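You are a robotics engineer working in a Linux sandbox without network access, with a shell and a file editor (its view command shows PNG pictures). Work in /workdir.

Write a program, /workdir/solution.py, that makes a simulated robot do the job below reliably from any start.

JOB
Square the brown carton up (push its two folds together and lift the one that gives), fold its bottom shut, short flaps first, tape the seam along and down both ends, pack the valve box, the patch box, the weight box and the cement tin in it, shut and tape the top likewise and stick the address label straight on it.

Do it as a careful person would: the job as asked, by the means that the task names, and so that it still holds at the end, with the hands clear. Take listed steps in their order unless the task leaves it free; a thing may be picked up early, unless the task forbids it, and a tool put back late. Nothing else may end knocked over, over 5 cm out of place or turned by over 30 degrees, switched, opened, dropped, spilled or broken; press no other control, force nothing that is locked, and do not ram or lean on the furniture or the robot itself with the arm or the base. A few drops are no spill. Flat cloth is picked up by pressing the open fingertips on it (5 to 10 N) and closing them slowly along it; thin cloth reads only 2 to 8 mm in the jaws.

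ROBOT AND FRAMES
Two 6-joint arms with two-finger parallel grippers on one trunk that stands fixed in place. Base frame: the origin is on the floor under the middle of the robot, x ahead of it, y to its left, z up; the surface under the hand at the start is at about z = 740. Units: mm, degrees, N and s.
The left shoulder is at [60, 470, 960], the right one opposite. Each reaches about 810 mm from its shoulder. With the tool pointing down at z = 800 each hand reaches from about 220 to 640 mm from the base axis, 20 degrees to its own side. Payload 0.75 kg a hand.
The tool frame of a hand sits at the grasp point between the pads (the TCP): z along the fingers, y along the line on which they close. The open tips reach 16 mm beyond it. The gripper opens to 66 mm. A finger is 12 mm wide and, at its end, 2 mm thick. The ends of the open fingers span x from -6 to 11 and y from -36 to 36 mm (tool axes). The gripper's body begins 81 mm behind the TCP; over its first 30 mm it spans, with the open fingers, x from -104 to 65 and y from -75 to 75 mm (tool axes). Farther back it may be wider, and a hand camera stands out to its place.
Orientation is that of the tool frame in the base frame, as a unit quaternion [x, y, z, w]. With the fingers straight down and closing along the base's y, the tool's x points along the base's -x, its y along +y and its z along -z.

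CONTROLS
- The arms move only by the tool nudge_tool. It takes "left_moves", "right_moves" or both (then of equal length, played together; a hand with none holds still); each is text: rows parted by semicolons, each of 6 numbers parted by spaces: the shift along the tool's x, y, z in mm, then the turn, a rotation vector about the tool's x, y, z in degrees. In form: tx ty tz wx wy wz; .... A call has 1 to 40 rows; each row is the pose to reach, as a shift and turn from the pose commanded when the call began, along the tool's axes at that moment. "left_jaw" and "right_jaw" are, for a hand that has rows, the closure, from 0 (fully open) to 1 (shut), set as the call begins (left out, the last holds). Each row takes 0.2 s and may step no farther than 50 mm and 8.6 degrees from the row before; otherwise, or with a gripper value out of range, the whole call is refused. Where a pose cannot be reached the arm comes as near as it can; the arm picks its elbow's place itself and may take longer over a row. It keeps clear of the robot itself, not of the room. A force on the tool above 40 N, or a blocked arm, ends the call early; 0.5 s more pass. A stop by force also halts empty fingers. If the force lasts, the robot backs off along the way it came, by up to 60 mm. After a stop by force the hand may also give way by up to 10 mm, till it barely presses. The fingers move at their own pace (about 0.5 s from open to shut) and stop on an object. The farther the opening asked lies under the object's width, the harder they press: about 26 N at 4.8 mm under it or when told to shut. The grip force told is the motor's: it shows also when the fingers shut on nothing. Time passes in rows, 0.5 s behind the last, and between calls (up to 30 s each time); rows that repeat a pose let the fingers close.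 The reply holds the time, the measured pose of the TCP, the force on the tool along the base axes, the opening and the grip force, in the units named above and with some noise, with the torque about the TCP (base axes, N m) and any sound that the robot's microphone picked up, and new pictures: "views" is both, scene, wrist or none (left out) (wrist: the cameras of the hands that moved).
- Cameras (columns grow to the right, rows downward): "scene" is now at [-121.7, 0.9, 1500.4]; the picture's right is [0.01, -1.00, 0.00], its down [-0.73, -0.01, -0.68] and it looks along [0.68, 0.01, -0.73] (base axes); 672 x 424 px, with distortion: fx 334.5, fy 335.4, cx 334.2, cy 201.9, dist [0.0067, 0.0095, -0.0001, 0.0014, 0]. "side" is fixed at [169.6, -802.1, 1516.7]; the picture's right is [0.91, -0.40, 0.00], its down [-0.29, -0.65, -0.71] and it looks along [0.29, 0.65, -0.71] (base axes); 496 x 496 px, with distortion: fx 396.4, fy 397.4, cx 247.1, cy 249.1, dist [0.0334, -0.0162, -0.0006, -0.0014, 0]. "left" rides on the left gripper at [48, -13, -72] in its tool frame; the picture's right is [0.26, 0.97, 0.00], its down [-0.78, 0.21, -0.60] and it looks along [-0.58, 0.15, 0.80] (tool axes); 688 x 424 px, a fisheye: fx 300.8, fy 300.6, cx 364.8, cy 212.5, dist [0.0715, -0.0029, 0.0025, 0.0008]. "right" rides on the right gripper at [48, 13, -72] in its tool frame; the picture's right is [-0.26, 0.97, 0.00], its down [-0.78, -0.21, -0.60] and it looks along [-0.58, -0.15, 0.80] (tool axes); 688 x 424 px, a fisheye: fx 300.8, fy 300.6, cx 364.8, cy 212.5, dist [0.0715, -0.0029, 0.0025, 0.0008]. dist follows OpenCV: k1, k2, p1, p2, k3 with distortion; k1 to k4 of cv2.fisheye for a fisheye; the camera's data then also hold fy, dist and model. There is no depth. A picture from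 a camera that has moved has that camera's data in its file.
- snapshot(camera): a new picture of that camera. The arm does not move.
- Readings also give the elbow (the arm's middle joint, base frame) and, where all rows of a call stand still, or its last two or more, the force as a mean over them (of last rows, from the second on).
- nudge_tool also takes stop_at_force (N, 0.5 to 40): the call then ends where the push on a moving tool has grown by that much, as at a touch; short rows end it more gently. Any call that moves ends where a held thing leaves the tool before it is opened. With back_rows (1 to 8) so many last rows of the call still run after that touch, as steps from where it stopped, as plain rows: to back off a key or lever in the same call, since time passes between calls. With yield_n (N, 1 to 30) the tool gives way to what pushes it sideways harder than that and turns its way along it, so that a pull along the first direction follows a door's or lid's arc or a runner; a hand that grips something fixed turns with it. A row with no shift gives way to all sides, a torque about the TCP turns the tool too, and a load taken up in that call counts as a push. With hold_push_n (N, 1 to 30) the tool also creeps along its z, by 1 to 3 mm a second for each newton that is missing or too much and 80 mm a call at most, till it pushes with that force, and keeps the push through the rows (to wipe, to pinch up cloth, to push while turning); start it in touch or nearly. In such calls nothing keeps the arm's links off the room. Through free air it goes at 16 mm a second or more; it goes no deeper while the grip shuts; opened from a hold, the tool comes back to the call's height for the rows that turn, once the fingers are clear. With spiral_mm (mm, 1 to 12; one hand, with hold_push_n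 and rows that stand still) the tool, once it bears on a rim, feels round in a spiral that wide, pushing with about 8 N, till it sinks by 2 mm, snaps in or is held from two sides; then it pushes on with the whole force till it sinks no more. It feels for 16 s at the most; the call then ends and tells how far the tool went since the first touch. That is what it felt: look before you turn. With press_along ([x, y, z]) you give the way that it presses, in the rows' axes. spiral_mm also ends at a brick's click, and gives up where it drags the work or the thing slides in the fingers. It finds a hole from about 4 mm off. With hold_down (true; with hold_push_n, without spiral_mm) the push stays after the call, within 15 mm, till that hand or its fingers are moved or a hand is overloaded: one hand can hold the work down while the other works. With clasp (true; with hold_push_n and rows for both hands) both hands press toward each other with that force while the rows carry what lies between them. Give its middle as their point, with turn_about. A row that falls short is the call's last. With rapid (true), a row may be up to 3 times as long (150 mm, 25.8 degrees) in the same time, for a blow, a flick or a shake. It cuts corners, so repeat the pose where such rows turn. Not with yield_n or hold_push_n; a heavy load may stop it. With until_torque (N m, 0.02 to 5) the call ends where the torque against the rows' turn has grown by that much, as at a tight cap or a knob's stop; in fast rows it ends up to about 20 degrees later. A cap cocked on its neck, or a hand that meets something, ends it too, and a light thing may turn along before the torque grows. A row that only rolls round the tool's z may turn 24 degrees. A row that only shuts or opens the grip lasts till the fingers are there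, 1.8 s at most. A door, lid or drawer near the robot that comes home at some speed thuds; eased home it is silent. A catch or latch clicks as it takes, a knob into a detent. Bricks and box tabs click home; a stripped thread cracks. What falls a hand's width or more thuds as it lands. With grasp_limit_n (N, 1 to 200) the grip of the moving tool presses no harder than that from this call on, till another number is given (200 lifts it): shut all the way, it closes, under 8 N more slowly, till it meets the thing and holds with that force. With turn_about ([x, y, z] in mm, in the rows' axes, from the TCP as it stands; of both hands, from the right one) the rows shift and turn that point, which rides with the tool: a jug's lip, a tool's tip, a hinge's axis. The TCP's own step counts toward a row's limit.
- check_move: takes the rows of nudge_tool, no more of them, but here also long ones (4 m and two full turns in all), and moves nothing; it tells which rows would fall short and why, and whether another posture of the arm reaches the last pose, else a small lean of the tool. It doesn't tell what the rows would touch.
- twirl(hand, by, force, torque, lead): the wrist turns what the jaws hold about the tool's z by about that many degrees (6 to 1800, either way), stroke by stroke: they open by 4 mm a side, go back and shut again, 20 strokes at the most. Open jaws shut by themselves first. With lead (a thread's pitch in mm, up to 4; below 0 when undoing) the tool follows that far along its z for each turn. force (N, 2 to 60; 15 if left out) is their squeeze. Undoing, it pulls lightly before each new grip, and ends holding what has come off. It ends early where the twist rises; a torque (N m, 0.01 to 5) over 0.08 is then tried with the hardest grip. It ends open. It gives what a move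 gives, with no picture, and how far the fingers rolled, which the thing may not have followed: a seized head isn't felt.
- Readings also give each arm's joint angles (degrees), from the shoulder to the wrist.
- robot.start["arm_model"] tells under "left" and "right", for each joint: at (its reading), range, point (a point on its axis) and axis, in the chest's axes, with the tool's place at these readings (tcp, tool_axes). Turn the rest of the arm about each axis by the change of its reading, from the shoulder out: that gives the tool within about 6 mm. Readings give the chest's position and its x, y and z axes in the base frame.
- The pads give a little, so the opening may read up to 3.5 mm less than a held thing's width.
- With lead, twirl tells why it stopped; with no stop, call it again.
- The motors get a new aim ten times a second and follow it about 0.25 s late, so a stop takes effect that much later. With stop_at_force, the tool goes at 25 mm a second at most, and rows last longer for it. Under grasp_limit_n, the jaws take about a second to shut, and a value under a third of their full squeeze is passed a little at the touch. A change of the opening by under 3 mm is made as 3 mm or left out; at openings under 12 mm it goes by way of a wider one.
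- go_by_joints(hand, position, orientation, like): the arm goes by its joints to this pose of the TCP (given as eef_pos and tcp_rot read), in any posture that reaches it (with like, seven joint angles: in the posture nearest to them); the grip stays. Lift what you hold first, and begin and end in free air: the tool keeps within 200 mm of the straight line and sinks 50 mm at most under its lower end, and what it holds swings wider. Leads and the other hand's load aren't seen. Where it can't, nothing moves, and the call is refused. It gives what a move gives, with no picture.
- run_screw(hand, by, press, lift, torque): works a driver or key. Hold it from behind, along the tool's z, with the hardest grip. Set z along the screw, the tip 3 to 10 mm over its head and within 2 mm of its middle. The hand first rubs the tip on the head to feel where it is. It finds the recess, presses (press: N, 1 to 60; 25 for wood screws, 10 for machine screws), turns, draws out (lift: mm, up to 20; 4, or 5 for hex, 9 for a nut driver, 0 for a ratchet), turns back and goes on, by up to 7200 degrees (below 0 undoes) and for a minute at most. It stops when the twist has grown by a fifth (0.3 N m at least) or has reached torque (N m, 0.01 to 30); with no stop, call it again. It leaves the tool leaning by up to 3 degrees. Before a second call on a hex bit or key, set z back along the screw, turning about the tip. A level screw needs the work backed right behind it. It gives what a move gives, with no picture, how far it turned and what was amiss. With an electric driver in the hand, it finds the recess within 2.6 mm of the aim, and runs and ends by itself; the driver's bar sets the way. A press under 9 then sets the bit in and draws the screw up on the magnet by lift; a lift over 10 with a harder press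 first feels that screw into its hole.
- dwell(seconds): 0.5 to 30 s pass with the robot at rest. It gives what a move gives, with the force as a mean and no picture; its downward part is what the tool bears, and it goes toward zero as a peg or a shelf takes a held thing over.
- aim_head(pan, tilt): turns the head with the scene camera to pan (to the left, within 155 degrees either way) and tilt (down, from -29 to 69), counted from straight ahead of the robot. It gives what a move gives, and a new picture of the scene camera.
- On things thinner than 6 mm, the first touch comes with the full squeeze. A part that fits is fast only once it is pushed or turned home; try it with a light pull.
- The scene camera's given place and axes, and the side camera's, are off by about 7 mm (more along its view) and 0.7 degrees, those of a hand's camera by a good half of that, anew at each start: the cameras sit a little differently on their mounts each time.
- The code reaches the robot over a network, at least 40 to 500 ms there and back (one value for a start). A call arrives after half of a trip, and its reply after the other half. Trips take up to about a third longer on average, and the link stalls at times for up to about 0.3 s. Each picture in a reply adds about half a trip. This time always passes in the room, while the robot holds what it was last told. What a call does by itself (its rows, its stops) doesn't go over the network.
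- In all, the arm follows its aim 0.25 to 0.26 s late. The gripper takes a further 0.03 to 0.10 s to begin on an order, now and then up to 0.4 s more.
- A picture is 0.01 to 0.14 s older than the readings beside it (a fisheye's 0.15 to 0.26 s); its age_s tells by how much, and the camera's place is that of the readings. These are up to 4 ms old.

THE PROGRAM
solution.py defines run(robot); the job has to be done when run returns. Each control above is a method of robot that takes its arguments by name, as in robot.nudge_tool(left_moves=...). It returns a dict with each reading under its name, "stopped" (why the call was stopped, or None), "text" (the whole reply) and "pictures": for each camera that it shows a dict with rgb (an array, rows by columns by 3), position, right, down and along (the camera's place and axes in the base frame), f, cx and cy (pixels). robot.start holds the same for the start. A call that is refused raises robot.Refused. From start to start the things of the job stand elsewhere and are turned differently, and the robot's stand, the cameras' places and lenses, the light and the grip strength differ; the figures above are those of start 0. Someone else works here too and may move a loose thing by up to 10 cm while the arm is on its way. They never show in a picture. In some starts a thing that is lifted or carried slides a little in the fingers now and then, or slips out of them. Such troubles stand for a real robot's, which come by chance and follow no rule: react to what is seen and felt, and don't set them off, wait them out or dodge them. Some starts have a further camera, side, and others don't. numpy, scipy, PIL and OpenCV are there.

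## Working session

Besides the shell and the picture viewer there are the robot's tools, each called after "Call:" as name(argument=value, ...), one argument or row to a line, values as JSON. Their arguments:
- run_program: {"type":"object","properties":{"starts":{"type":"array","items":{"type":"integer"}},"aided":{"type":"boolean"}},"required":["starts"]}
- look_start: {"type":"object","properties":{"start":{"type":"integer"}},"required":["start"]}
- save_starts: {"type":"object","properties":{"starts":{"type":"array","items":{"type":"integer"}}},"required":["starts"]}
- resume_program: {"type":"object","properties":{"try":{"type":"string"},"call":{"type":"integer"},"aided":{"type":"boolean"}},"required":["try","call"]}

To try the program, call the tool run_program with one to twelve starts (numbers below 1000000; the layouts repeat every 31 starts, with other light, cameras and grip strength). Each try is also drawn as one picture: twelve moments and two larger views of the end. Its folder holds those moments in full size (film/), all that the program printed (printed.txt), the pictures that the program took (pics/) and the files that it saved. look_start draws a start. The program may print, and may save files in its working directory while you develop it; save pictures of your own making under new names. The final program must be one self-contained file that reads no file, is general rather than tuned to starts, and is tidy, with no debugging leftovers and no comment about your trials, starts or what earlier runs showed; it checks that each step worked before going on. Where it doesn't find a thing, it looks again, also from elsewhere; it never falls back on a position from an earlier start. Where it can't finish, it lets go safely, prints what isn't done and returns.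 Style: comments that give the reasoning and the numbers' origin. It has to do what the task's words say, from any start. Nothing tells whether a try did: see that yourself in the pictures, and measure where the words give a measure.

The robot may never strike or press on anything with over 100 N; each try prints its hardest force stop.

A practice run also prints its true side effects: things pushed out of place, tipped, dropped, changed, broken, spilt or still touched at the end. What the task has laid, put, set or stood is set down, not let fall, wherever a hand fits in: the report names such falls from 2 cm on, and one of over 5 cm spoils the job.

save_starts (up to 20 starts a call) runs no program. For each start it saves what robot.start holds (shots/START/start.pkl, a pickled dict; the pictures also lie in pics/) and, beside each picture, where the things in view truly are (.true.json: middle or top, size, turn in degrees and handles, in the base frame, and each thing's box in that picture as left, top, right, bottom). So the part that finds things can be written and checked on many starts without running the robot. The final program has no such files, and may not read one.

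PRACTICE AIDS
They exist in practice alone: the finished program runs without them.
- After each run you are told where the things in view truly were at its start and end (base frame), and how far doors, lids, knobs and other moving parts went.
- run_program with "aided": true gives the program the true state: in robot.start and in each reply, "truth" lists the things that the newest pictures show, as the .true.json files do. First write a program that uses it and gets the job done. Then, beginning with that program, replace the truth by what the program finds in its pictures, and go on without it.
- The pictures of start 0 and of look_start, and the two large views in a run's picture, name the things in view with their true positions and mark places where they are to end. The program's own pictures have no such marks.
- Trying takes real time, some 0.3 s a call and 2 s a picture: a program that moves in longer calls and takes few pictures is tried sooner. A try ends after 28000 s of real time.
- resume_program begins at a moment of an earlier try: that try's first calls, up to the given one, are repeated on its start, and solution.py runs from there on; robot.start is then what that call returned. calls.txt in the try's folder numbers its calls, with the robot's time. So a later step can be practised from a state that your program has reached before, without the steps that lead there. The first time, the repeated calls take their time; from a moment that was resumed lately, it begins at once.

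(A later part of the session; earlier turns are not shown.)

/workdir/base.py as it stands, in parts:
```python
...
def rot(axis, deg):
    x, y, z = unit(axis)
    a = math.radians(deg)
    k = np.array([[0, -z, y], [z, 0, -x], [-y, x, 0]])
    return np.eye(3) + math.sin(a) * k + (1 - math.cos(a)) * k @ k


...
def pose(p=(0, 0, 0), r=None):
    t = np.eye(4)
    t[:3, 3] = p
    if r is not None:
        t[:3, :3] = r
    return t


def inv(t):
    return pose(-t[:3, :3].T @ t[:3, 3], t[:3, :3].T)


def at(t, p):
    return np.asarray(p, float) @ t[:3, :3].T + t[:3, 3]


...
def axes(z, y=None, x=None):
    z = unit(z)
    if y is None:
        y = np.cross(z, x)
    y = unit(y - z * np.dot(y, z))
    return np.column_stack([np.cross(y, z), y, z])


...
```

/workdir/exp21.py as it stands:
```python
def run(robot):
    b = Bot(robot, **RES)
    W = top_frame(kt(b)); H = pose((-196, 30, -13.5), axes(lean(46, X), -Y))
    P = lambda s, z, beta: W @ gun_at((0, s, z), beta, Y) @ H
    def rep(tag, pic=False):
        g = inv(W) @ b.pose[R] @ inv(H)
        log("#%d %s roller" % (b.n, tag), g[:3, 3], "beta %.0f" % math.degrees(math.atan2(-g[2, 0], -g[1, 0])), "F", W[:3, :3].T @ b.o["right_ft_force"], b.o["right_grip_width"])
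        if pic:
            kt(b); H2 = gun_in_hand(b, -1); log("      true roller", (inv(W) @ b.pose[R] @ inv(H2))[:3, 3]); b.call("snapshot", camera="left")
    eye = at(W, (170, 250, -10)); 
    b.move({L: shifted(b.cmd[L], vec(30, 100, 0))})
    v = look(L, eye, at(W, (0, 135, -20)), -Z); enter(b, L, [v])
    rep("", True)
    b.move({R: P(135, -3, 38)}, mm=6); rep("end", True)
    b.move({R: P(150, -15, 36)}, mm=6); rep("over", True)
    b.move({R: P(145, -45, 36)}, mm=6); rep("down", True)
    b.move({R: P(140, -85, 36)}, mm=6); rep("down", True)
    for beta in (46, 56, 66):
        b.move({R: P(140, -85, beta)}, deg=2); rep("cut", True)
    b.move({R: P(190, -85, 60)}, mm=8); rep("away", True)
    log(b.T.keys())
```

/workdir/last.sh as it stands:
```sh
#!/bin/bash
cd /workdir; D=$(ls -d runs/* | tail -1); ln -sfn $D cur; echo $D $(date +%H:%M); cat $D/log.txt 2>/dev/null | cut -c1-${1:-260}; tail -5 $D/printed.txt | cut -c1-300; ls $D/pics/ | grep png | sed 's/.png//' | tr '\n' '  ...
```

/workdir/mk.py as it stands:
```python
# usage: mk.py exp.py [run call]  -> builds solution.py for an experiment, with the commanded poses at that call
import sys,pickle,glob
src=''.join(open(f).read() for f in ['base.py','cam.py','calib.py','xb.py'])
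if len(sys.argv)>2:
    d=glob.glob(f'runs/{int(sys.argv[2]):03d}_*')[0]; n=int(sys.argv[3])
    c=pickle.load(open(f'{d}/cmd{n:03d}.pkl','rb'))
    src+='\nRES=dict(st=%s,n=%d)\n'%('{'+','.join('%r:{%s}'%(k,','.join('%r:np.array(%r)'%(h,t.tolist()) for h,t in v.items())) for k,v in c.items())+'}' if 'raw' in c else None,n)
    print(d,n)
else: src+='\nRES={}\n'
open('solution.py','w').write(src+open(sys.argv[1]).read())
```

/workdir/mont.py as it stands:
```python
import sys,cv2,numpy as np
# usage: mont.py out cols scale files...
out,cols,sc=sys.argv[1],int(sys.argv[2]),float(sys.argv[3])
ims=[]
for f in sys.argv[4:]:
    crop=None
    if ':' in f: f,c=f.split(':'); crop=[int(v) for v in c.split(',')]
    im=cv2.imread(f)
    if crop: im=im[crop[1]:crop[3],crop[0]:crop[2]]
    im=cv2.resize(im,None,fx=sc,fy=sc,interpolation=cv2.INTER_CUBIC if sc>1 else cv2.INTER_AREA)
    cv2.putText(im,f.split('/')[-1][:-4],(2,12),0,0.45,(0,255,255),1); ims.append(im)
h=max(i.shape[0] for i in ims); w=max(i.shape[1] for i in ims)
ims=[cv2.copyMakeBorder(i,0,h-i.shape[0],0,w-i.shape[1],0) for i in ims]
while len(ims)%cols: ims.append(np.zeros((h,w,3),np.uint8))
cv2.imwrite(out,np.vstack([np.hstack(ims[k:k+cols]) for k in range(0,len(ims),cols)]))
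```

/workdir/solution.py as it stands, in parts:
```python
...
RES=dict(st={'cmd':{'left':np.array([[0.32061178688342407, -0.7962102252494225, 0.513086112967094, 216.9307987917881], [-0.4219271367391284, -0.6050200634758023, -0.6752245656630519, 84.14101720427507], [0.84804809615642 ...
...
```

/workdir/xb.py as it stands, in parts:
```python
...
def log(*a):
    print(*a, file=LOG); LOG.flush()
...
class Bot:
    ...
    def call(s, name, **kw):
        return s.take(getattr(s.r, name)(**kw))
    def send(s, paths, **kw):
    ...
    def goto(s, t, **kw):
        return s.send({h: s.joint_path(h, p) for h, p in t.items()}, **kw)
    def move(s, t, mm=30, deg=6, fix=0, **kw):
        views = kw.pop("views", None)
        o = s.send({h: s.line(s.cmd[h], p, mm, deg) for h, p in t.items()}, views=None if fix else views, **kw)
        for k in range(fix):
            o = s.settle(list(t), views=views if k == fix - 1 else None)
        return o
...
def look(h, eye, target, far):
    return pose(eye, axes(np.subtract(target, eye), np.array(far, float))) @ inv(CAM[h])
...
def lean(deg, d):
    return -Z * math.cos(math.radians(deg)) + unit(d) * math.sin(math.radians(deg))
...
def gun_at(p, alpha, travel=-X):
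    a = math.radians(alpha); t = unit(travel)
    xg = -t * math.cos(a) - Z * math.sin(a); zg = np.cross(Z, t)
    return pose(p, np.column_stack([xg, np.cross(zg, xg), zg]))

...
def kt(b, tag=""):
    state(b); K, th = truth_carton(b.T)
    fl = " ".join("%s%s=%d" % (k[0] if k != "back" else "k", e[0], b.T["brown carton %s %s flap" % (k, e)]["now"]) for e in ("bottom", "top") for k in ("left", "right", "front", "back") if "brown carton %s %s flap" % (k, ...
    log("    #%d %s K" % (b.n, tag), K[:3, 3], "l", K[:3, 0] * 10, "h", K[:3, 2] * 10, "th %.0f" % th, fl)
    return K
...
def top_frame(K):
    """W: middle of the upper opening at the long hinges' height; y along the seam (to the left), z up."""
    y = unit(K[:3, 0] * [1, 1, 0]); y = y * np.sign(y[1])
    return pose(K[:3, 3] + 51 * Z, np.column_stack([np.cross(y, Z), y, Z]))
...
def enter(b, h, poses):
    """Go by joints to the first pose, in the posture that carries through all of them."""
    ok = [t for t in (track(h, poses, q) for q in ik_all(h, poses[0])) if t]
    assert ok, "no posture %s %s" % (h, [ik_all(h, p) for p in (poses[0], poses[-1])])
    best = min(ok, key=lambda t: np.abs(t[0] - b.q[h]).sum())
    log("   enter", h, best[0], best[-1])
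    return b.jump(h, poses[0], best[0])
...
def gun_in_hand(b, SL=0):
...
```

Call:
resume_program(
  try="049_start8",
  call=225,
  aided=true,
)

```text
start 8: the program crashed; ended at 345 s after 3 calls; force stops 0; side effects: depot gun is still touched; picture: runs/050_start8/film.png
truly, at the start (base frame, mm): brown carton middle [393.0, -13.0, 742.0], turned -90.0 degrees; valve box middle [305.0, 192.0, 761.0], turned -29.0 degrees; brown carton inside top [349.0, -13.0, 828.0], turned -90.0 degrees; patch box middle [346.0, 364.0, 756.0], turned -57.0 degrees; weight box middle [446.0, 322.0, 757.0], turned -13.0 degrees; cement tin middle [467.0, 173.0, 766.0], turned -117.0 degrees; address label middle [568.0, 277.0, 815.0], turned -107.0 degrees; brown carton left wall middle [394.0, 22.0, 749.0], turned to 2.0 degrees (shut 90.0, open 0.0); brown carton left bottom flap middle [304.0, 23.0, 749.0], turned to 0.0 degrees (shut 90.0, open 0.0); brown carton front bottom flap middle [300.0, -12.0, 742.0], turned to 0.0 degrees (shut 90.0, open 0.0); brown carton left top flap middle [484.0, 21.0, 749.0], turned to 0.0 degrees (shut 90.0, open 0.0); brown carton front top flap middle [487.0, -14.0, 742.0], turned to 0.0 degrees (shut 90.0, open 0.0); brown carton back wall middle [392.0, -183.0, 752.0], turned to 178.0 degrees (shut 90.0, open 0.0); brown carton back bottom flap middle [298.0, -182.0, 752.0], turned to 0.0 degrees (shut 90.0, open 0.0); spare tape roll middle [470.0, 450.0, 764.0], turned -90.0 degrees; brown carton back top flap middle [486.0, -184.0, 752.0], turned to 0.0 degrees (shut 90.0, open 0.0)
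truly, at the end (base frame, mm): brown carton middle [355.0, -241.0, 876.0], turned -53.0 degrees; valve box middle [299.0, 193.0, 761.0], turned -28.0 degrees; brown carton inside top [424.0, -189.0, 921.0], turned -53.0 degrees; patch box middle [346.0, 364.0, 756.0], turned -57.0 degrees; weight box middle [446.0, 322.0, 757.0], turned -13.0 degrees; cement tin middle [482.0, 173.0, 766.0], turned -120.0 degrees; address label middle [568.0, 277.0, 815.0], turned -107.0 degrees; red tape gun middle [317.0, -51.0, 1060.0], turned -56.0 degrees; brown carton left bottom flap middle [377.0, -128.0, 923.0], turned to 90.0 degrees (shut 90.0, open 0.0); brown carton left wall middle [352.0, -93.0, 876.0], turned to 89.0 degrees (shut 90.0, open 0.0); brown carton back bottom flap middle [461.0, -165.0, 927.0], turned to 90.3 degrees (shut 90.0, open 0.0); brown carton front bottom flap middle [389.0, -215.0, 927.0], turned to 90.2 degrees (shut 90.0, open 0.0); brown carton left top flap middle [352.0, -93.0, 787.0], turned to -0.1 degrees (shut 90.0, open 0.0); brown carton back wall middle [495.0, -139.0, 876.0], turned to 91.0 degrees (shut 90.0, open 0.0); brown carton right bottom flap middle [473.0, -252.0, 923.0], turned to 90.0 degrees (shut 90.0, open 0.0); brown carton back top flap middle [495.0, -139.0, 783.0], turned to 0.9 degrees (shut 90.0, open 0.0)
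truly, parts that move: brown carton left wall turns from 90 (shut) to 0 (open) degrees: 2 at the start, 2 to 89 on the way, 89 at the end; brown carton left bottom flap turns from 90 (shut) to 0 (open) degrees: 0 at the start, 0 to 90 on the way, 90 at the end; brown carton front bottom flap turns from 90 (shut) to 0 (open) degrees: 0 at the start, 0 to 90.3 on the way, 90.2 at the end; brown carton left top flap turns from 90 (shut) to 0 (open) degrees: 0 at the start, -0.1 to 0 on the way, -0.1 at the end; brown carton front top flap turns from 90 (shut) to 0 (open) degrees: 0 at the start, 0 to 0.8 on the way, 0.8 at the end; brown carton back wall turns from 90 (shut) to 0 (open) degrees: 178 at the start, 91 to 178 on the way, 91 at the end; brown carton back bottom flap turns from 90 (shut) to 0 (open) degrees: 0 at the start, 0 to 90.3 on the way, 90.3 at the end; brown carton back top flap turns from 90 (shut) to 0 (open) degrees: 0 at the start, 0 to 0.9 on the way, 0.9 at the end
Traceback (most recent call last):
  File "solution.py", line 535, in run
    v = look(L, eye, at(W, (0, 135, -20)), -Z); enter(b, L, [v])
                                                ~~~~~^^^^^^^^^^^
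  File "solution.py", line 510, in enter
    return b.jump(h, poses[0], best[0])
           ~~~~~~^^^^^^^^^^^^^^^^^^^^^^
  File "solution.py", line 314, in jump
    return s.call("go_by_joints", hand=h, position=c[:3, 3].tolist(), orientation=Rotation.from_matrix(c[:3, :3]).as_quat().tolist(), like=np.insert(qc, 2, 0).tolist())
           ~~~~~~^^^^^^^^^^^^^^^^^^^^^^^^^^^^^^^^^^^^^^^^^^^^^^^^^^^^^^^^^^^^^^^^^^^^^^^^^^^^^^^^^^^^^^^^^^^^^^^^^^^^^^^^^^^^^^^^^^^^^^^^^^^^^^^^^^^^^^^^^^^^^^^^^^^^^^^
  File "solution.py", line 334, in call
    return s.take(getattr(s.r, name)(**kw))
                  ~~~~~~~~~~~~~~~~~~^^^^^^
Refused: it found no way there; nothing moved
```

```bash
cd /workdir && ./last.sh; python3 mont.py v/a.png 3 0.9 $(ls cur/pics/*left.png | tail -9 | sed 's/$/:100,0,600,360/')
```

```text
runs/050_start8 20:58
    #226  K [ 425.2 -190.   876.2] l [-6.  8.  0.] h [  0.   0. -10.] th 89 lb=90 rb=90 fb=90 kb=90 lt=0 kt=0
   enter left [ 37.1  62.4  81.3 124.3 107.4  21.1] [ 37.1  62.4  81.3 124.3 107.4  21.1]
           ~~~~~~~~~~~~^^
Refused: it found no way there; nothing moved
277_scene 278_scene ls: cannot access 'cur/pics/*left.png': No such file or directory
Traceback (most recent call last):
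  File "/workdir/mont.py", line 12, in <module>
    h=max(i.shape[0] for i in ims); w=max(i.shape[1] for i in ims)
ValueError: max() iterable argument is empty
```

View /workdir/v/a.png

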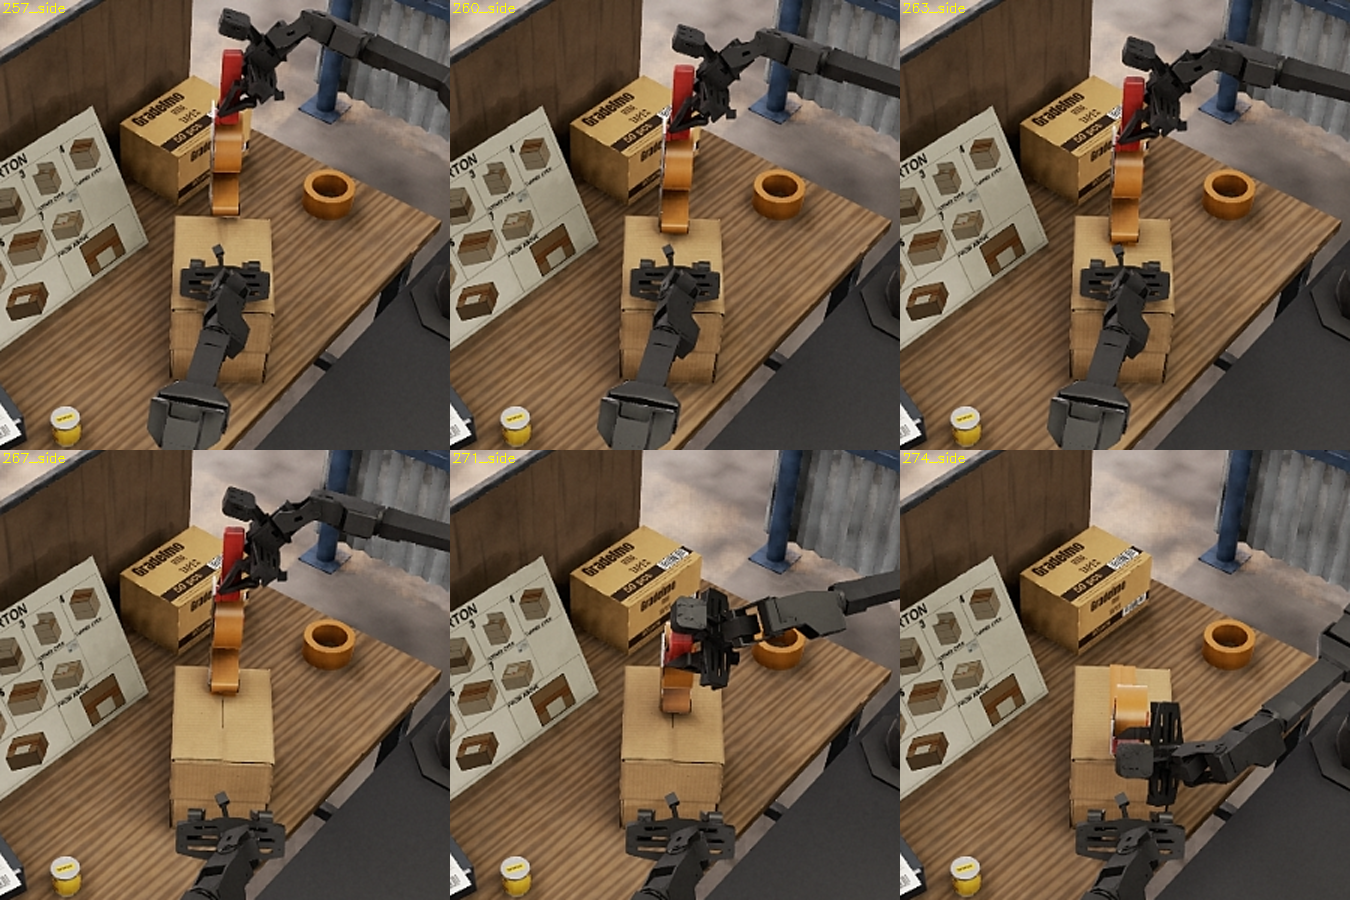

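```bash
cd /workdir && python3 - <<'E'
s=open('exp21.py').read()
s=s.replace("eye = at(W, (170, 250, -10))","eye = at(W, (170, 230, 60))").replace("v = look(L, eye, at(W, (0, 135, -20)), -Z); enter(b, L, [v])","v = look(L, eye, at(W, (0, 135, -130)), -Z); b.goto({L: v})")
open('exp21.py','w').write(s)
E
python3 mk.py exp21.py 49 225 && python3 dry.py 49 225; rm v/a.png
```

```text
runs/049_start8 225
dry ok
```

Call:
resume_program(
  try="049_start8",
  call=225,
  aided=true,
)

```text
start 8: the program ran to its end; ended at 367 s after 29 calls; force stops 0; side effects: depot gun is still touched; picture: runs/051_start8/film.png
truly, at the start (base frame, mm): brown carton middle [393.0, -13.0, 742.0], turned -90.0 degrees; valve box middle [305.0, 192.0, 761.0], turned -29.0 degrees; brown carton inside top [349.0, -13.0, 828.0], turned -90.0 degrees; patch box middle [346.0, 364.0, 756.0], turned -57.0 degrees; weight box middle [446.0, 322.0, 757.0], turned -13.0 degrees; cement tin middle [467.0, 173.0, 766.0], turned -117.0 degrees; address label middle [568.0, 277.0, 815.0], turned -107.0 degrees; brown carton left wall middle [394.0, 22.0, 749.0], turned to 2.0 degrees (shut 90.0, open 0.0); brown carton left bottom flap middle [304.0, 23.0, 749.0], turned to 0.0 degrees (shut 90.0, open 0.0); brown carton front bottom flap middle [300.0, -12.0, 742.0], turned to 0.0 degrees (shut 90.0, open 0.0); brown carton left top flap middle [484.0, 21.0, 749.0], turned to 0.0 degrees (shut 90.0, open 0.0); brown carton front top flap middle [487.0, -14.0, 742.0], turned to 0.0 degrees (shut 90.0, open 0.0); brown carton back wall middle [392.0, -183.0, 752.0], turned to 178.0 degrees (shut 90.0, open 0.0); brown carton back bottom flap middle [298.0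, -182.0, 752.0], turned to 0.0 degrees (shut 90.0, open 0.0); spare tape roll middle [470.0, 450.0, 764.0], turned -90.0 degrees; brown carton back top flap middle [486.0, -184.0, 752.0], turned to 0.0 degrees (shut 90.0, open 0.0)
truly, at the end (base frame, mm): brown carton middle [378.0, -270.0, 876.0], turned -51.0 degrees; valve box middle [299.0, 193.0, 761.0], turned -28.0 degrees; brown carton inside top [445.0, -216.0, 921.0], turned -51.0 degrees; patch box middle [346.0, 364.0, 756.0], turned -57.0 degrees; weight box middle [446.0, 322.0, 757.0], turned -13.0 degrees; cement tin middle [482.0, 173.0, 766.0], turned -120.0 degrees; address label middle [568.0, 277.0, 815.0], turned -107.0 degrees; red tape gun middle [294.0, -15.0, 982.0], turned -49.0 degrees; brown carton left wall middle [370.0, -122.0, 876.0], turned to 89.0 degrees (shut 90.0, open 0.0); brown carton left bottom flap middle [396.0, -156.0, 923.0], turned to 90.0 degrees (shut 90.0, open 0.0); brown carton left top flap middle [370.0, -122.0, 787.0], turned to -0.1 degrees (shut 90.0, open 0.0); brown carton back wall middle [515.0, -164.0, 876.0], turned to 91.0 degrees (shut 90.0, open 0.0); brown carton back bottom flap middle [481.0, -191.0, 927.0], turned to 90.3 degrees (shut 90.0, open 0.0); brown carton back top flap middle [514.0, -164.0, 783.0], turned to 0.8 degrees (shut 90.0, open 0.0); brown carton front bottom flap middle [411.0, -243.0, 927.0], turned to 90.2 degrees (shut 90.0, open 0.0); brown carton front top flap middle [378.0, -270.0, 783.0], turned to 0.8 degrees (shut 90.0, open 0.0)
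truly, parts that move: brown carton left wall turns from 90 (shut) to 0 (open) degrees: 2 at the start, 2 to 89 on the way, 89 at the end; brown carton left bottom flap turns from 90 (shut) to 0 (open) degrees: 0 at the start, 0 to 90 on the way, 90 at the end; brown carton front bottom flap turns from 90 (shut) to 0 (open) degrees: 0 at the start, 0 to 90.3 on the way, 90.2 at the end; brown carton left top flap turns from 90 (shut) to 0 (open) degrees: 0 at the start, -0.1 to 0 on the way, -0.1 at the end; brown carton front top flap turns from 90 (shut) to 0 (open) degrees: 0 at the start, 0 to 0.8 on the way, 0.8 at the end; brown carton back wall turns from 90 (shut) to 0 (open) degrees: 178 at the start, 91 to 178 on the way, 91 at the end; brown carton back bottom flap turns from 90 (shut) to 0 (open) degrees: 0 at the start, 0 to 90.3 on the way, 90.3 at the end; brown carton back top flap turns from 90 (shut) to 0 (open) degrees: 0 at the start, 0 to 0.9 on the way, 0.8 at the end
```

```bash
cd /workdir && ./last.sh; python3 mont.py v/a.png 3 0.9 $(ls cur/pics/*left.png | tail -9 | sed 's/$/:100,0,600,360/')
```

```text
runs/051_start8 21:01
    #226  K [ 425.1 -190.1  876.3] l [-6.  8. -0.] h [ -0.  -0. -10.] th 89 lb=90 fb=90 kb=90 lt=0 ft=0 kt=0
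#228  roller [-8.3 99.5  0.9] beta 39 F [-7.4 -9.3 -1.6] 23.4
    #229  K [ 425.1 -190.1  876.3] l [-6.  8. -0.] h [ -0.  -0. -10.] th 89 lb=90 fb=90 kb=90 lt=0 ft=0 kt=0
   gun phi 45.4 slip 6.3 tcp in gun [-196.3   32.7  -13.3] tilt 89
      true roller [-9.9 85.4 14.2]
  #231 ['heard: rip']
#231 end roller [ -0.3 132.2   0.5] beta 37 F [-10.6 -15.8  -3.5] 23.4
    #232  K [ 425.1 -190.1  876.3] l [-6.  8. -0.] h [ -0.  -0. -10.] th 89 lb=90 fb=90 kb=90 lt=0 ft=0 kt=0
   gun phi 45.7 slip 6.3 tcp in gun [-196.3   33.2  -14. ] tilt 90
      true roller [ -1.7 119.   13.5]
#234 over roller [ -4.9 153.5 -24.1] beta 37 F [-13.2 -17.8  -7.2] 22.4
    #235  K [ 426.1 -192.1  876.3] l [-6.  8. -0.] h [ -0.  -0. -10.] th 89 lb=90 fb=90 kb=90 lt=0 ft=0 kt=0
   gun phi 47.3 slip -3.3 tcp in gun [-195.9   29.1  -13.6] tilt 90
      true roller [ -0.5 161.2 -31.4]
#237 down roller [ -3.1 148.1 -52.3] beta 37 F [0.6 3.3 1.3] 22.4
    #238  K [ 426.1 -192.1  876.3] l [-6.  8. -0.] h [ -0.  -0. -10.] th 89 lb=90 fb=90 kb=90 lt=0 ft=0 kt=0
   gun phi 47.3 slip -3.4 tcp in gun [-196.3   30.9  -14.1] tilt 90
      true roller [  0.5 157.  -61.4]
  #240 ['heard: snap']
#240 down roller [ -3.4 142.3 -94.4] beta 37 F [1.3 2.4 1.4] 22.4
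    #241  K [ 426.1 -192.1  876.3] l [-6.  8. -0.] h [ -0.  -0. -10.] th 89 lb=90 fb=90 kb=90 lt=0 ft=0 kt=0
   gun phi 47.2 slip -3.3 tcp in gun [-196.5   29.8  -14. ] tilt 90
      true roller [   0.2  149.8 -102.4]
#243 cut roller [ -6.1 141.9 -95.6] beta 47 F [13.3 15.5 -6.1] 22.4
    #244  K [ 426.1 -192.1  876.3] l [-6.  8. -0.] h [ -0.  -0. -10.] th 89 lb=90 fb=90 kb=90 lt=0 ft=0 kt=0
   gun phi 47.3 slip -3.2 tcp in gun [-196.2   30.2  -14. ] tilt 90
      true roller [  -2.1  151.  -102.1]
#246 cut roller [ -5.9 144.  -94.5] beta 57 F [12.6 14.3 -4.9] 22.4
    #247  K [ 434.1 -202.6  876.3] l [-6.2  7.9 -0. ] h [ -0.  -0. -10.] th 89 lb=90 fb=90 kb=90 lt=0 ft=0 kt=0
   gun phi 47.2 slip -3.3 tcp in gun [-195.9   29.   -13.4] tilt 90
      true roller [ -1.8 153.6 -98.7]
#249 cut roller [ -4.6 143.1 -92.5] beta 66 F [13.5 12.4 -2.4] 22.4
    #250  K [ 446.4 -217.   876.3] l [-6.3  7.8 -0. ] h [ -0.  -0. -10.] th 89 lb=90 fb=90 kb=90 lt=0 ft=0 kt=0
   gun phi 47.8 slip -3.1 tcp in gun [-195.8   30.   -13.9] tilt 90
      true roller [  1.1 153.5 -95.3]
#252 away roller [ -3.6 191.7 -90.9] beta 60 F [-11.3 -12.9  -7.6] 22.4
    #253  K [ 446.4 -217.   876.3] l [-6.3  7.8 -0. ] h [ -0.  -0. -10.] th 89 lb=90 fb=90 kb=90 lt=0 ft=0 kt=0
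   gun phi 49.1 slip -3.2 tcp in gun [-195.    29.4  -14.3] tilt 91
      true roller [  6.  201.7 -93.9]
dict_keys(['brown carton', 'valve box', 'brown carton inside', 'patch box', 'weight box', 'cement tin', 'address label', 'red tape gun', 'brown carton left wall', 'brown carton left bottom flap', 'brown carton left top flap', 'brown carton back wall', 'brown c
278_scene 279_scene 282_scene 283_left 285_scene 286_left 288_scene 289_left 291_scene 292_left 294_scene 295_left 297_scene 298_left 300_scene 301_left 303_scene 304_left 306_scene 307_left 
```

View /workdir/v/a.png

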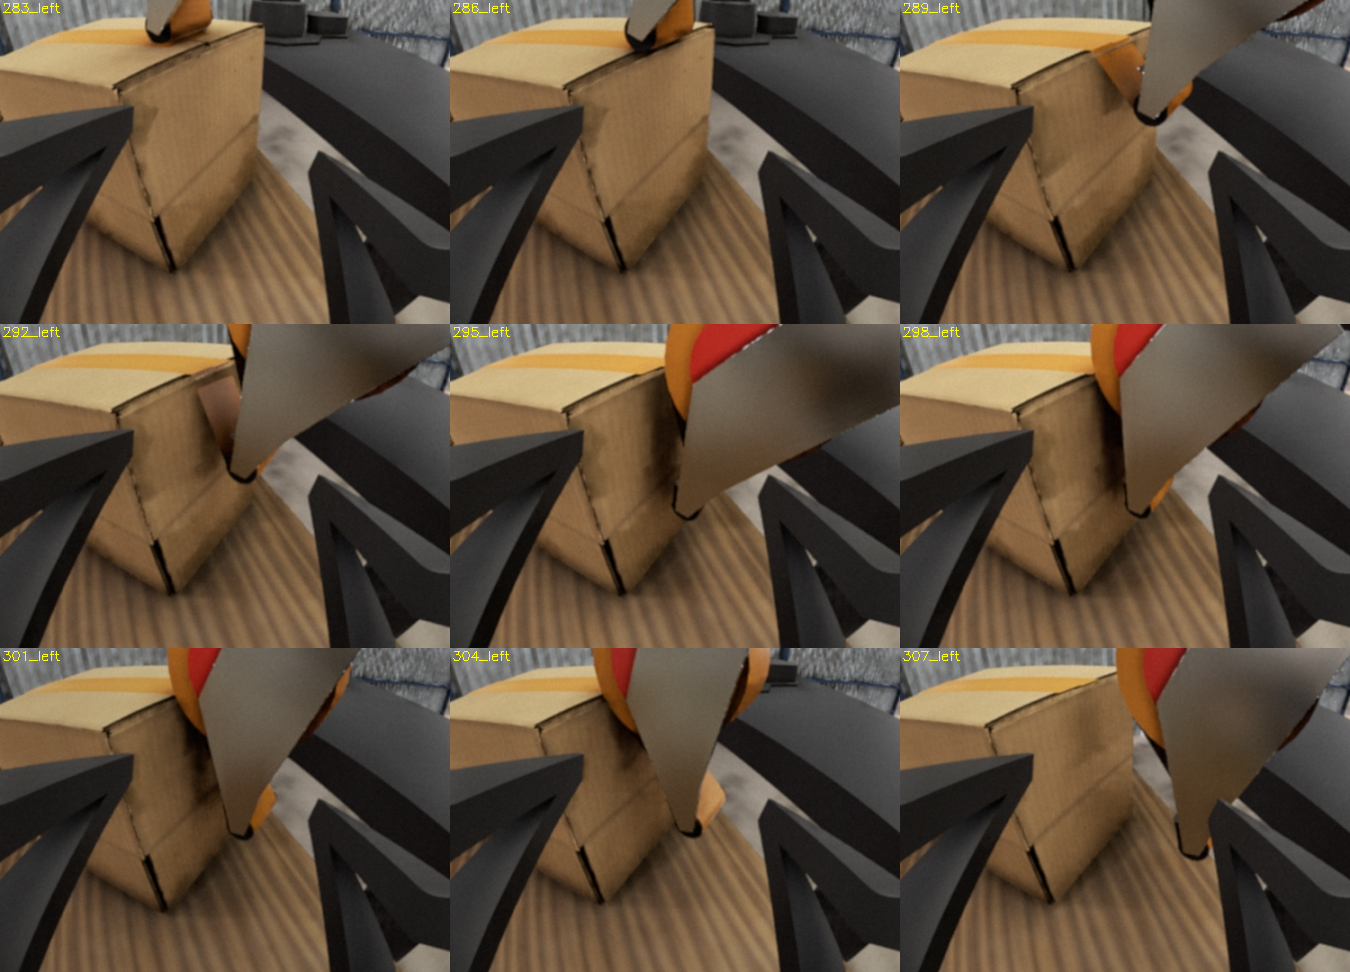

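```bash
cd /workdir
cat > exp21.py <<'E'
def run(robot):
    b = Bot(robot, **RES)
    W = top_frame(kt(b)); H = pose((-196, 30, -13.5), rot(Z, -3.3) @ axes(lean(46.5, X), -Y))
    P = lambda s, z, beta: W @ gun_at((0, s, z), beta, Y) @ H
    def rep(tag, pic=False):
        g = inv(W) @ b.pose[R] @ inv(H)
        log("#%d %s roller" % (b.n, tag), g[:3, 3], "beta %.0f" % math.degrees(math.atan2(-g[2, 0], -g[1, 0])), "F", W[:3, :3].T @ b.o["right_ft_force"], b.o["right_grip_width"])
        if pic:
            K = kt(b); H2 = gun_in_hand(b, -1); log("      true roller", (inv(top_frame(K)) @ b.pose[R] @ inv(H2))[:3, 3]); b.call("snapshot", camera="left")
    b.move({R: P(105, 4, 40)}, mm=6); rep("light", True)
    b.move({R: P(120, 4, 38)}, mm=6); rep("end", True)
    b.send({R: [P(123, 0, 38), P(124, -4, 38), P(124, -8, 38), P(124, -12, 38)]}); rep("over", True)
    b.move({R: P(122, -35, 38)}, mm=4); rep("down", True)
    b.move({R: P(120, -65, 38)}, mm=4); rep("down", True)
    b.move({R: P(140, -70, 38)}, mm=4); rep("off", True)
    b.move({R: P(140, -85, 45)}, mm=4); rep("cut", True)
    b.move({R: P(190, -85, 45)}, mm=8); rep("away", True)
    b.move({R: P(190, 0, 45)}, mm=8); rep("away", True)
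E
python3 mk.py exp21.py 51 228 && python3 dry.py 51 228; rm v/a.png
```

```text
runs/051_start8 228
dry ok
```

Call:
resume_program(
  try="051_start8",
  call=228,
  aided=true,
)

```text
start 8: the program crashed; ended at 367 s after 26 calls; force stops 0; side effects: depot gun is still touched; picture: runs/052_start8/film.png
truly, at the start (base frame, mm): brown carton middle [393.0, -13.0, 742.0], turned -90.0 degrees; valve box middle [305.0, 192.0, 761.0], turned -29.0 degrees; brown carton inside top [349.0, -13.0, 828.0], turned -90.0 degrees; patch box middle [346.0, 364.0, 756.0], turned -57.0 degrees; weight box middle [446.0, 322.0, 757.0], turned -13.0 degrees; cement tin middle [467.0, 173.0, 766.0], turned -117.0 degrees; address label middle [568.0, 277.0, 815.0], turned -107.0 degrees; brown carton left wall middle [394.0, 22.0, 749.0], turned to 2.0 degrees (shut 90.0, open 0.0); brown carton left bottom flap middle [304.0, 23.0, 749.0], turned to 0.0 degrees (shut 90.0, open 0.0); brown carton front bottom flap middle [300.0, -12.0, 742.0], turned to 0.0 degrees (shut 90.0, open 0.0); brown carton left top flap middle [484.0, 21.0, 749.0], turned to 0.0 degrees (shut 90.0, open 0.0); brown carton front top flap middle [487.0, -14.0, 742.0], turned to 0.0 degrees (shut 90.0, open 0.0); brown carton back wall middle [392.0, -183.0, 752.0], turned to 178.0 degrees (shut 90.0, open 0.0); brown carton back bottom flap middle [298.0, -182.0, 752.0], turned to 0.0 degrees (shut 90.0, open 0.0); spare tape roll middle [470.0, 450.0, 764.0], turned -90.0 degrees; brown carton back top flap middle [486.0, -184.0, 752.0], turned to 0.0 degrees (shut 90.0, open 0.0)
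truly, at the end (base frame, mm): brown carton middle [349.0, -235.0, 876.0], turned -53.0 degrees; valve box middle [299.0, 193.0, 761.0], turned -28.0 degrees; brown carton inside top [418.0, -183.0, 921.0], turned -53.0 degrees; patch box middle [346.0, 364.0, 756.0], turned -57.0 degrees; weight box middle [446.0, 322.0, 757.0], turned -13.0 degrees; cement tin middle [482.0, 173.0, 766.0], turned -120.0 degrees; address label middle [568.0, 277.0, 815.0], turned -107.0 degrees; red tape gun middle [273.0, 1.0, 976.0], turned -51.0 degrees; brown carton left wall middle [347.0, -86.0, 876.0], turned to 89.0 degrees (shut 90.0, open 0.0); brown carton left bottom flap middle [372.0, -122.0, 923.0], turned to 90.0 degrees (shut 90.0, open 0.0); brown carton left top flap middle [347.0, -86.0, 787.0], turned to -0.1 degrees (shut 90.0, open 0.0); brown carton back wall middle [490.0, -134.0, 876.0], turned to 91.0 degrees (shut 90.0, open 0.0); brown carton back bottom flap middle [455.0, -160.0, 927.0], turned to 90.2 degrees (shut 90.0, open 0.0); brown carton back top flap middle [490.0, -134.0, 783.0], turned to -0.6 degrees (shut 90.0, open 0.0); brown carton front bottom flap middle [383.0, -209.0, 927.0], turned to 90.3 degrees (shut 90.0, open 0.0); brown carton front top flap middle [349.0, -234.0, 783.0], turned to 1.1 degrees (shut 90.0, open 0.0)
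truly, parts that move: brown carton left wall turns from 90 (shut) to 0 (open) degrees: 2 at the start, 2 to 89 on the way, 89 at the end; brown carton left bottom flap turns from 90 (shut) to 0 (open) degrees: 0 at the start, 0 to 90 on the way, 90 at the end; brown carton front bottom flap turns from 90 (shut) to 0 (open) degrees: 0 at the start, 0 to 90.3 on the way, 90.3 at the end; brown carton left top flap turns from 90 (shut) to 0 (open) degrees: 0 at the start, -0.1 to 0 on the way, -0.1 at the end; brown carton front top flap turns from 90 (shut) to 0 (open) degrees: 0 at the start, 0 to 2.8 on the way, 1.1 at the end; brown carton back wall turns from 90 (shut) to 0 (open) degrees: 178 at the start, 91 to 178 on the way, 91 at the end; brown carton back bottom flap turns from 90 (shut) to 0 (open) degrees: 0 at the start, 0 to 90.3 on the way, 90.2 at the end; brown carton back top flap turns from 90 (shut) to 0 (open) degrees: 0 at the start, -1.2 to 0.9 on the way, -0.6 at the end
Traceback (most recent call last):
  File "solution.py", line 541, in run
    b.move({R: P(190, 0, 45)}, mm=8); rep("away", True)
    ~~~~~~^^^^^^^^^^^^^^^^^^^^^^^^^^
  File "solution.py", line 392, in move
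    o = s.send({h: s.line(s.cmd[h], p, mm, deg) for h, p in t.items()}, views=None if fix else views, **kw)
  File "solution.py", line 364, in send
    assert "stop_at_force" in kw
           ^^^^^^^^^^^^^^^^^^^^^
AssertionError
```

```bash
cd /workdir && ./last.sh 150 1; python3 mont.py v/a.png 3 1.2 $(ls cur/pics/*left.png | tail -9 | sed 's/$/:150,0,520,260/')
```

```text
runs/052_start8 21:03
    #229  K [ 425.1 -190.1  876.3] l [-6.  8. -0.] h [ -0.  -0. -10.] th 89 lb=90 fb=90 kb=90 lt=0 ft=0 kt=0
#230 light roller [ -1.  104.3   8.6] beta 39 F [11.1 11.7  3.6] 23.4
    #231  K [ 425.1 -190.1  876.3] l [-6.  8. -0.] h [ -0.  -0. -10.] th 89 lb=90 fb=90 kb=90 lt=0 ft=0 kt=0
   gun phi 45.2 slip 6.3 tcp in gun [-197.    32.8  -13.9] tilt 89
      true roller [-5.9 97.7 13.4]
  #233 ['heard: rip']
#233 end roller [  0.8 116.1   8.4] beta 37 F [-11.  -15.9  -2.8] 23.1
    #234  K [ 425.1 -190.1  876.3] l [-6.  8. -0.] h [ -0.  -0. -10.] th 89 lb=90 fb=90 kb=90 lt=0 ft=0 kt=0
   gun phi 45.0 slip 6.3 tcp in gun [-196.2   32.6  -14. ] tilt 90
      true roller [ -4.7 110.3  14. ]
#236 over roller [  3.1 118.3  -0.3] beta 36 F [1.6 2.1 7.9] 24.4
    #237  K [ 425.1 -190.1  876.3] l [-6.  8. -0.] h [ -0.  -0. -10.] th 89 lb=90 fb=90 kb=90 lt=0 ft=0 kt=0
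   gun phi 43.8 slip 9.4 tcp in gun [-196.2   31.3  -12.9] tilt 83
      true roller [ -5.3 105.2  14.9]
#239 down roller [  3.  113.2 -19.7] beta 35 F [ 0.9  3.3 10.2] 27.7
    #240  K [ 425.1 -190.1  876.3] l [-6.  8. -0.] h [ -0.  -0. -10.] th 89 lb=90 fb=90 kb=90 lt=0 ft=0 kt=0
   gun phi 40.5 slip 15.6 tcp in gun [-196.4   30.7  -11.9] tilt 71
      true roller [-14.5  88.8  15. ]
#242 down roller [  5.2 106.6 -39.5] beta 33 F [ 2.1  5.1 12.8] 32.7
    #243  K [ 424.9 -190.3  876.3] l [-6.1  8.  -0. ] h [ -0.  -0. -10.] th 89 lb=90 fb=90 kb=90 lt=0 ft=1 kt=0
   gun phi 38.4 slip 20.4 tcp in gun [-197.7   29.7  -13.9] tilt 66
      true roller [-18.7  74.6  12.7]
#245 off roller [  2.7 124.2 -49.4] beta 34 F [ -9.6 -15.1   5.7] 35.0
    #246  K [ 424.6 -190.4  876.4] l [-6.  8. -0.] h [  0.  -0. -10.] th 89 lb=90 fb=90 kb=90 lt=0 ft=1 kt=0
   gun phi 36.3 slip 22.6 tcp in gun [-197.    28.7  -14.6] tilt 64
      true roller [-28.3  90.3  12. ]
#248 cut roller [  8.5 128.6 -53.8] beta 40 F [10.2 15.4 12.2] 37.3
    #249  K [ 424.9 -190.3  876.3] l [-6.1  8.  -0. ] h [ -0.  -0. -10.] th 89 lb=90 fb=90 kb=90 lt=0 ft=1 kt=0
   gun phi 33.6 slip 24.7 tcp in gun [-199.3   28.   -15.8] tilt 62
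      true roller [-31.6  82.2  11.3]
#251 away roller [  5.3 173.9 -62.8] beta 40 F [ -9.8 -14.5   6.2] 39.9
    #252  K [ 410.9 -175.7  891.2] l [-6.   7.9 -1.4] h [ 0.8 -1.1 -9.9] th 89 lb=90 rb=90 fb=90 kb=90 lt=0 kt=-1
   gun phi 32.9 slip 27.8 tcp in gun [-201.2   27.3  -16. ] tilt 61
      true roller [-34.2 102.2  -1.9]
STOP stopped in row 6 (right hand): the held thing left the tool; the commanded pose is now the measured one
  #254 ['heard: snap']
    o = s.send({h: s.line(s.cmd[h], p, mm, deg) for h, p in t.items()}, views=None if fix else views, **kw)
  File "solution.py", line 364, in send
    assert "stop_at_force" in kw
           ^^^^^^^^^^^^^^^^^^^^^
AssertionError
 
```

View /workdir/v/a.png

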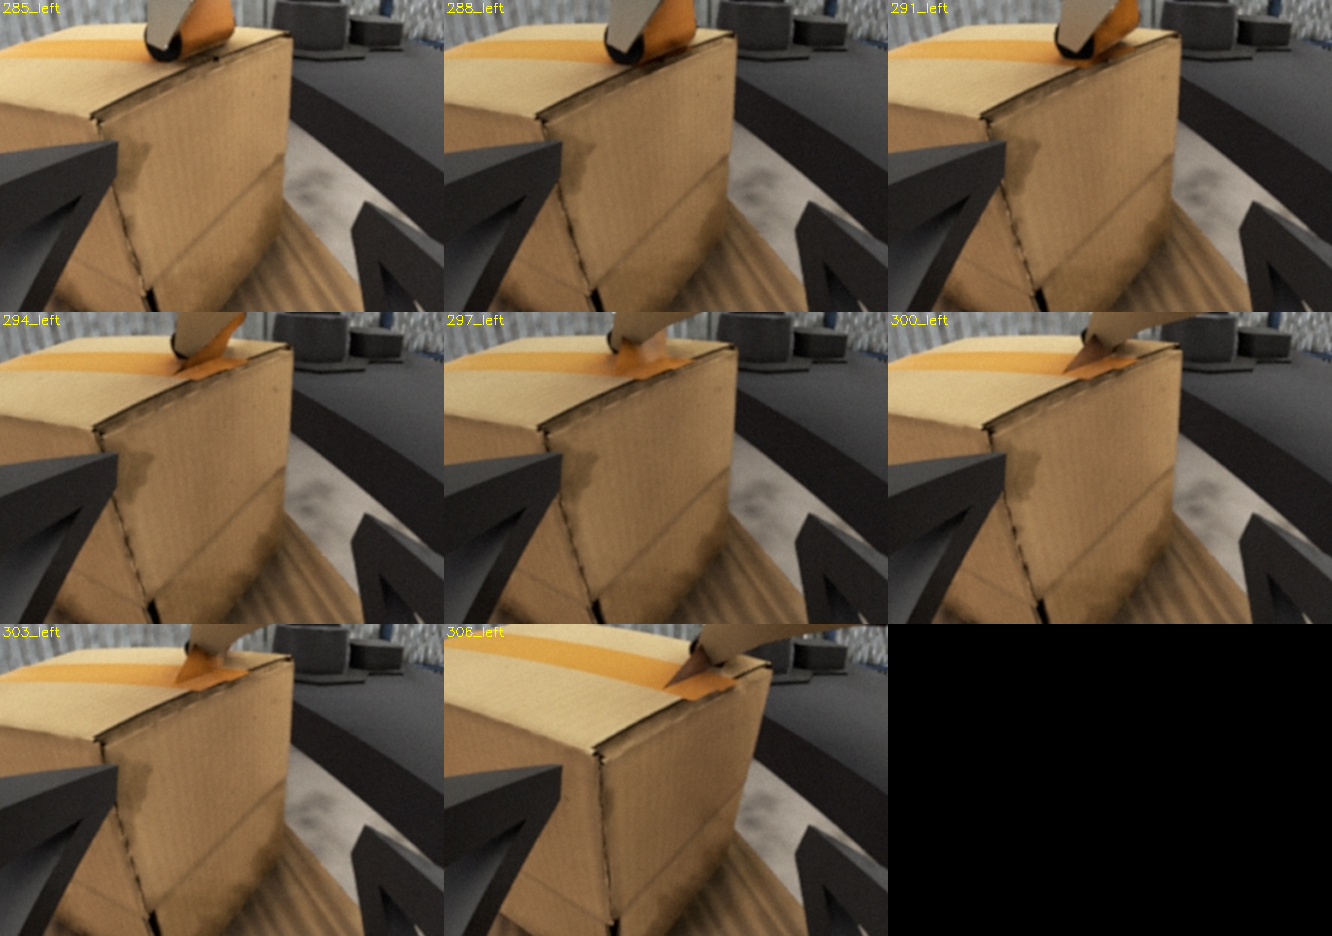

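```bash
cd /workdir
sed -i 's/rot(Z, -3.3)/rot(Z, 3.3)/' exp21.py && python3 mk.py exp21.py 51 228 && python3 dry.py 51 228; rm v/a.png
```

```text
runs/051_start8 228
dry ok
```

Call:
resume_program(
  try="051_start8",
  call=228,
  aided=true,
)

```text
start 8: the program ran to its end; ended at 368 s after 28 calls; force stops 0; side effects: depot gun is still touched; picture: runs/053_start8/film.png
truly, at the start (base frame, mm): brown carton middle [393.0, -13.0, 742.0], turned -90.0 degrees; valve box middle [305.0, 192.0, 761.0], turned -29.0 degrees; brown carton inside top [349.0, -13.0, 828.0], turned -90.0 degrees; patch box middle [346.0, 364.0, 756.0], turned -57.0 degrees; weight box middle [446.0, 322.0, 757.0], turned -13.0 degrees; cement tin middle [467.0, 173.0, 766.0], turned -117.0 degrees; address label middle [568.0, 277.0, 815.0], turned -107.0 degrees; brown carton left wall middle [394.0, 22.0, 749.0], turned to 2.0 degrees (shut 90.0, open 0.0); brown carton left bottom flap middle [304.0, 23.0, 749.0], turned to 0.0 degrees (shut 90.0, open 0.0); brown carton front bottom flap middle [300.0, -12.0, 742.0], turned to 0.0 degrees (shut 90.0, open 0.0); brown carton left top flap middle [484.0, 21.0, 749.0], turned to 0.0 degrees (shut 90.0, open 0.0); brown carton front top flap middle [487.0, -14.0, 742.0], turned to 0.0 degrees (shut 90.0, open 0.0); brown carton back wall middle [392.0, -183.0, 752.0], turned to 178.0 degrees (shut 90.0, open 0.0); brown carton back bottom flap middle [298.0, -182.0, 752.0], turned to 0.0 degrees (shut 90.0, open 0.0); spare tape roll middle [470.0, 450.0, 764.0], turned -90.0 degrees; brown carton back top flap middle [486.0, -184.0, 752.0], turned to 0.0 degrees (shut 90.0, open 0.0)
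truly, at the end (base frame, mm): brown carton middle [354.0, -242.0, 876.0], turned -53.0 degrees; valve box middle [299.0, 193.0, 761.0], turned -28.0 degrees; brown carton inside top [424.0, -190.0, 921.0], turned -53.0 degrees; patch box middle [346.0, 364.0, 756.0], turned -57.0 degrees; weight box middle [446.0, 322.0, 757.0], turned -13.0 degrees; cement tin middle [482.0, 173.0, 766.0], turned -120.0 degrees; address label middle [568.0, 277.0, 815.0], turned -107.0 degrees; red tape gun middle [262.0, 4.0, 1049.0], turned -58.0 degrees; brown carton left wall middle [351.0, -94.0, 876.0], turned to 89.0 degrees (shut 90.0, open 0.0); brown carton left bottom flap middle [376.0, -128.0, 923.0], turned to 90.0 degrees (shut 90.0, open 0.0); brown carton left top flap middle [351.0, -93.0, 787.0], turned to -0.1 degrees (shut 90.0, open 0.0); brown carton back wall middle [495.0, -139.0, 876.0], turned to 91.0 degrees (shut 90.0, open 0.0); brown carton back bottom flap middle [460.0, -165.0, 927.0], turned to 90.2 degrees (shut 90.0, open 0.0); brown carton back top flap middle [495.0, -139.0, 783.0], turned to 0.1 degrees (shut 90.0, open 0.0); brown carton front bottom flap middle [389.0, -216.0, 927.0], turned to 90.3 degrees (shut 90.0, open 0.0); brown carton front top flap middle [355.0, -241.0, 783.0], turned to 1.5 degrees (shut 90.0, open 0.0)
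truly, parts that move: brown carton left wall turns from 90 (shut) to 0 (open) degrees: 2 at the start, 2 to 89 on the way, 89 at the end; brown carton left bottom flap turns from 90 (shut) to 0 (open) degrees: 0 at the start, 0 to 90 on the way, 90 at the end; brown carton front bottom flap turns from 90 (shut) to 0 (open) degrees: 0 at the start, 0 to 90.3 on the way, 90.3 at the end; brown carton left top flap turns from 90 (shut) to 0 (open) degrees: 0 at the start, -0.1 to 0 on the way, -0.1 at the end; brown carton front top flap turns from 90 (shut) to 0 (open) degrees: 0 at the start, 0 to 1.5 on the way, 1.5 at the end; brown carton back wall turns from 90 (shut) to 0 (open) degrees: 178 at the start, 91 to 178 on the way, 91 at the end; brown carton back bottom flap turns from 90 (shut) to 0 (open) degrees: 0 at the start, 0 to 90.3 on the way, 90.2 at the end; brown carton back top flap turns from 90 (shut) to 0 (open) degrees: 0 at the start, 0 to 0.9 on the way, 0.1 at the end
```

```bash
cd /workdir && ./last.sh 150 1 | sed 's/ l \[.*//'; python3 mont.py v/a.png 3 1.2 $(ls cur/pics/*left.png | tail -9 | sed 's/$/:150,0,520,260/')
```

```text
runs/053_start8 21:06
    #229  K [ 425.1 -190.1  876.3]
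#230 light roller [ -1.9 105.5   2.4] beta 40 F [ -8.5 -12.5  -3.7] 22.4
    #231  K [ 425.1 -190.1  876.3]
   gun phi 45.9 slip 2.5 tcp in gun [-197.1   31.8  -13.6] tilt 90
      true roller [-4.  91.4 14.3]
#233 end roller [ -1.6 118.2   2.1] beta 38 F [-11.2 -16.5  -4.9] 22.1
    #234  K [ 425.1 -190.1  876.3]
   gun phi 45.1 slip 2.2 tcp in gun [-196.8   32.3  -14.1] tilt 90
      true roller [ -7.  105.9  13.7]
  #236 ['heard: rip']
#236 over roller [  1.5 120.3  -4.9] beta 37 F [1.1 2.9 6.6] 22.8
    #237  K [ 425.1 -190.1  876.3]
   gun phi 44.7 slip 4.8 tcp in gun [-196.3   32.7  -13.8] tilt 90
      true roller [ -4.6 103.2  14. ]
  #239 ['heard: rip']
#239 down roller [  2.4 116.4 -21.3] beta 35 F [1.4 3.2 9.4] 24.8
    #240  K [ 425.1 -190.1  876.3]
   gun phi 43.3 slip 11.1 tcp in gun [-197.5   32.7  -13. ] tilt 79
      true roller [-6.9 86.7 16. ]
#242 down roller [  1.9 109.3 -44.9] beta 34 F [ 1.7  5.1 11.4] 28.4
    #243  K [ 425.1 -190.1  876.3]
   gun phi 39.2 slip 15.9 tcp in gun [-197.2   30.4  -11.8] tilt 69
      true roller [-18.2  74.1  12.3]
#245 off roller [  2.1 127.  -51.5] beta 34 F [-10.1 -15.6   5.3] 30.4
    #246  K [ 424.9 -190.3  876.3]
   gun phi 38.6 slip 18.7 tcp in gun [-197.4   30.4  -13.1] tilt 68
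      true roller [-20.8  88.2  14.7]
#248 cut roller [  4.4 128.5 -60.7] beta 41 F [10.3 13.9  7.7] 33.7
    #249  K [ 424.5 -190.4  876.3]
   gun phi 35.0 slip 22.2 tcp in gun [-200.3   29.8  -14. ] tilt 64
      true roller [-29.4  75.4  13.8]
#251 away roller [  1.9 177.7 -67.6] beta 41 F [-10.6 -15.7   4.5] 35.3
    #252  K [ 413.7 -176.4  889.7]
   gun phi 34.2 slip 23.4 tcp in gun [-199.8   28.6  -15.3] tilt 62
      true roller [-35.4 105.8  -1.2]
  #254 ['heard: snap']
#254 away roller [ -4.4 196.7  -9.1] beta 46 F [-14.9 -19.7 -10.7] 21.1
    #255  K [ 424.5 -190.7  876.3]
   gun phi 43.8 slip -5.4 tcp in gun [-203.9   28.3  -21.1] tilt 86
      true roller [-20.2 197.3 -16.9]
 
```

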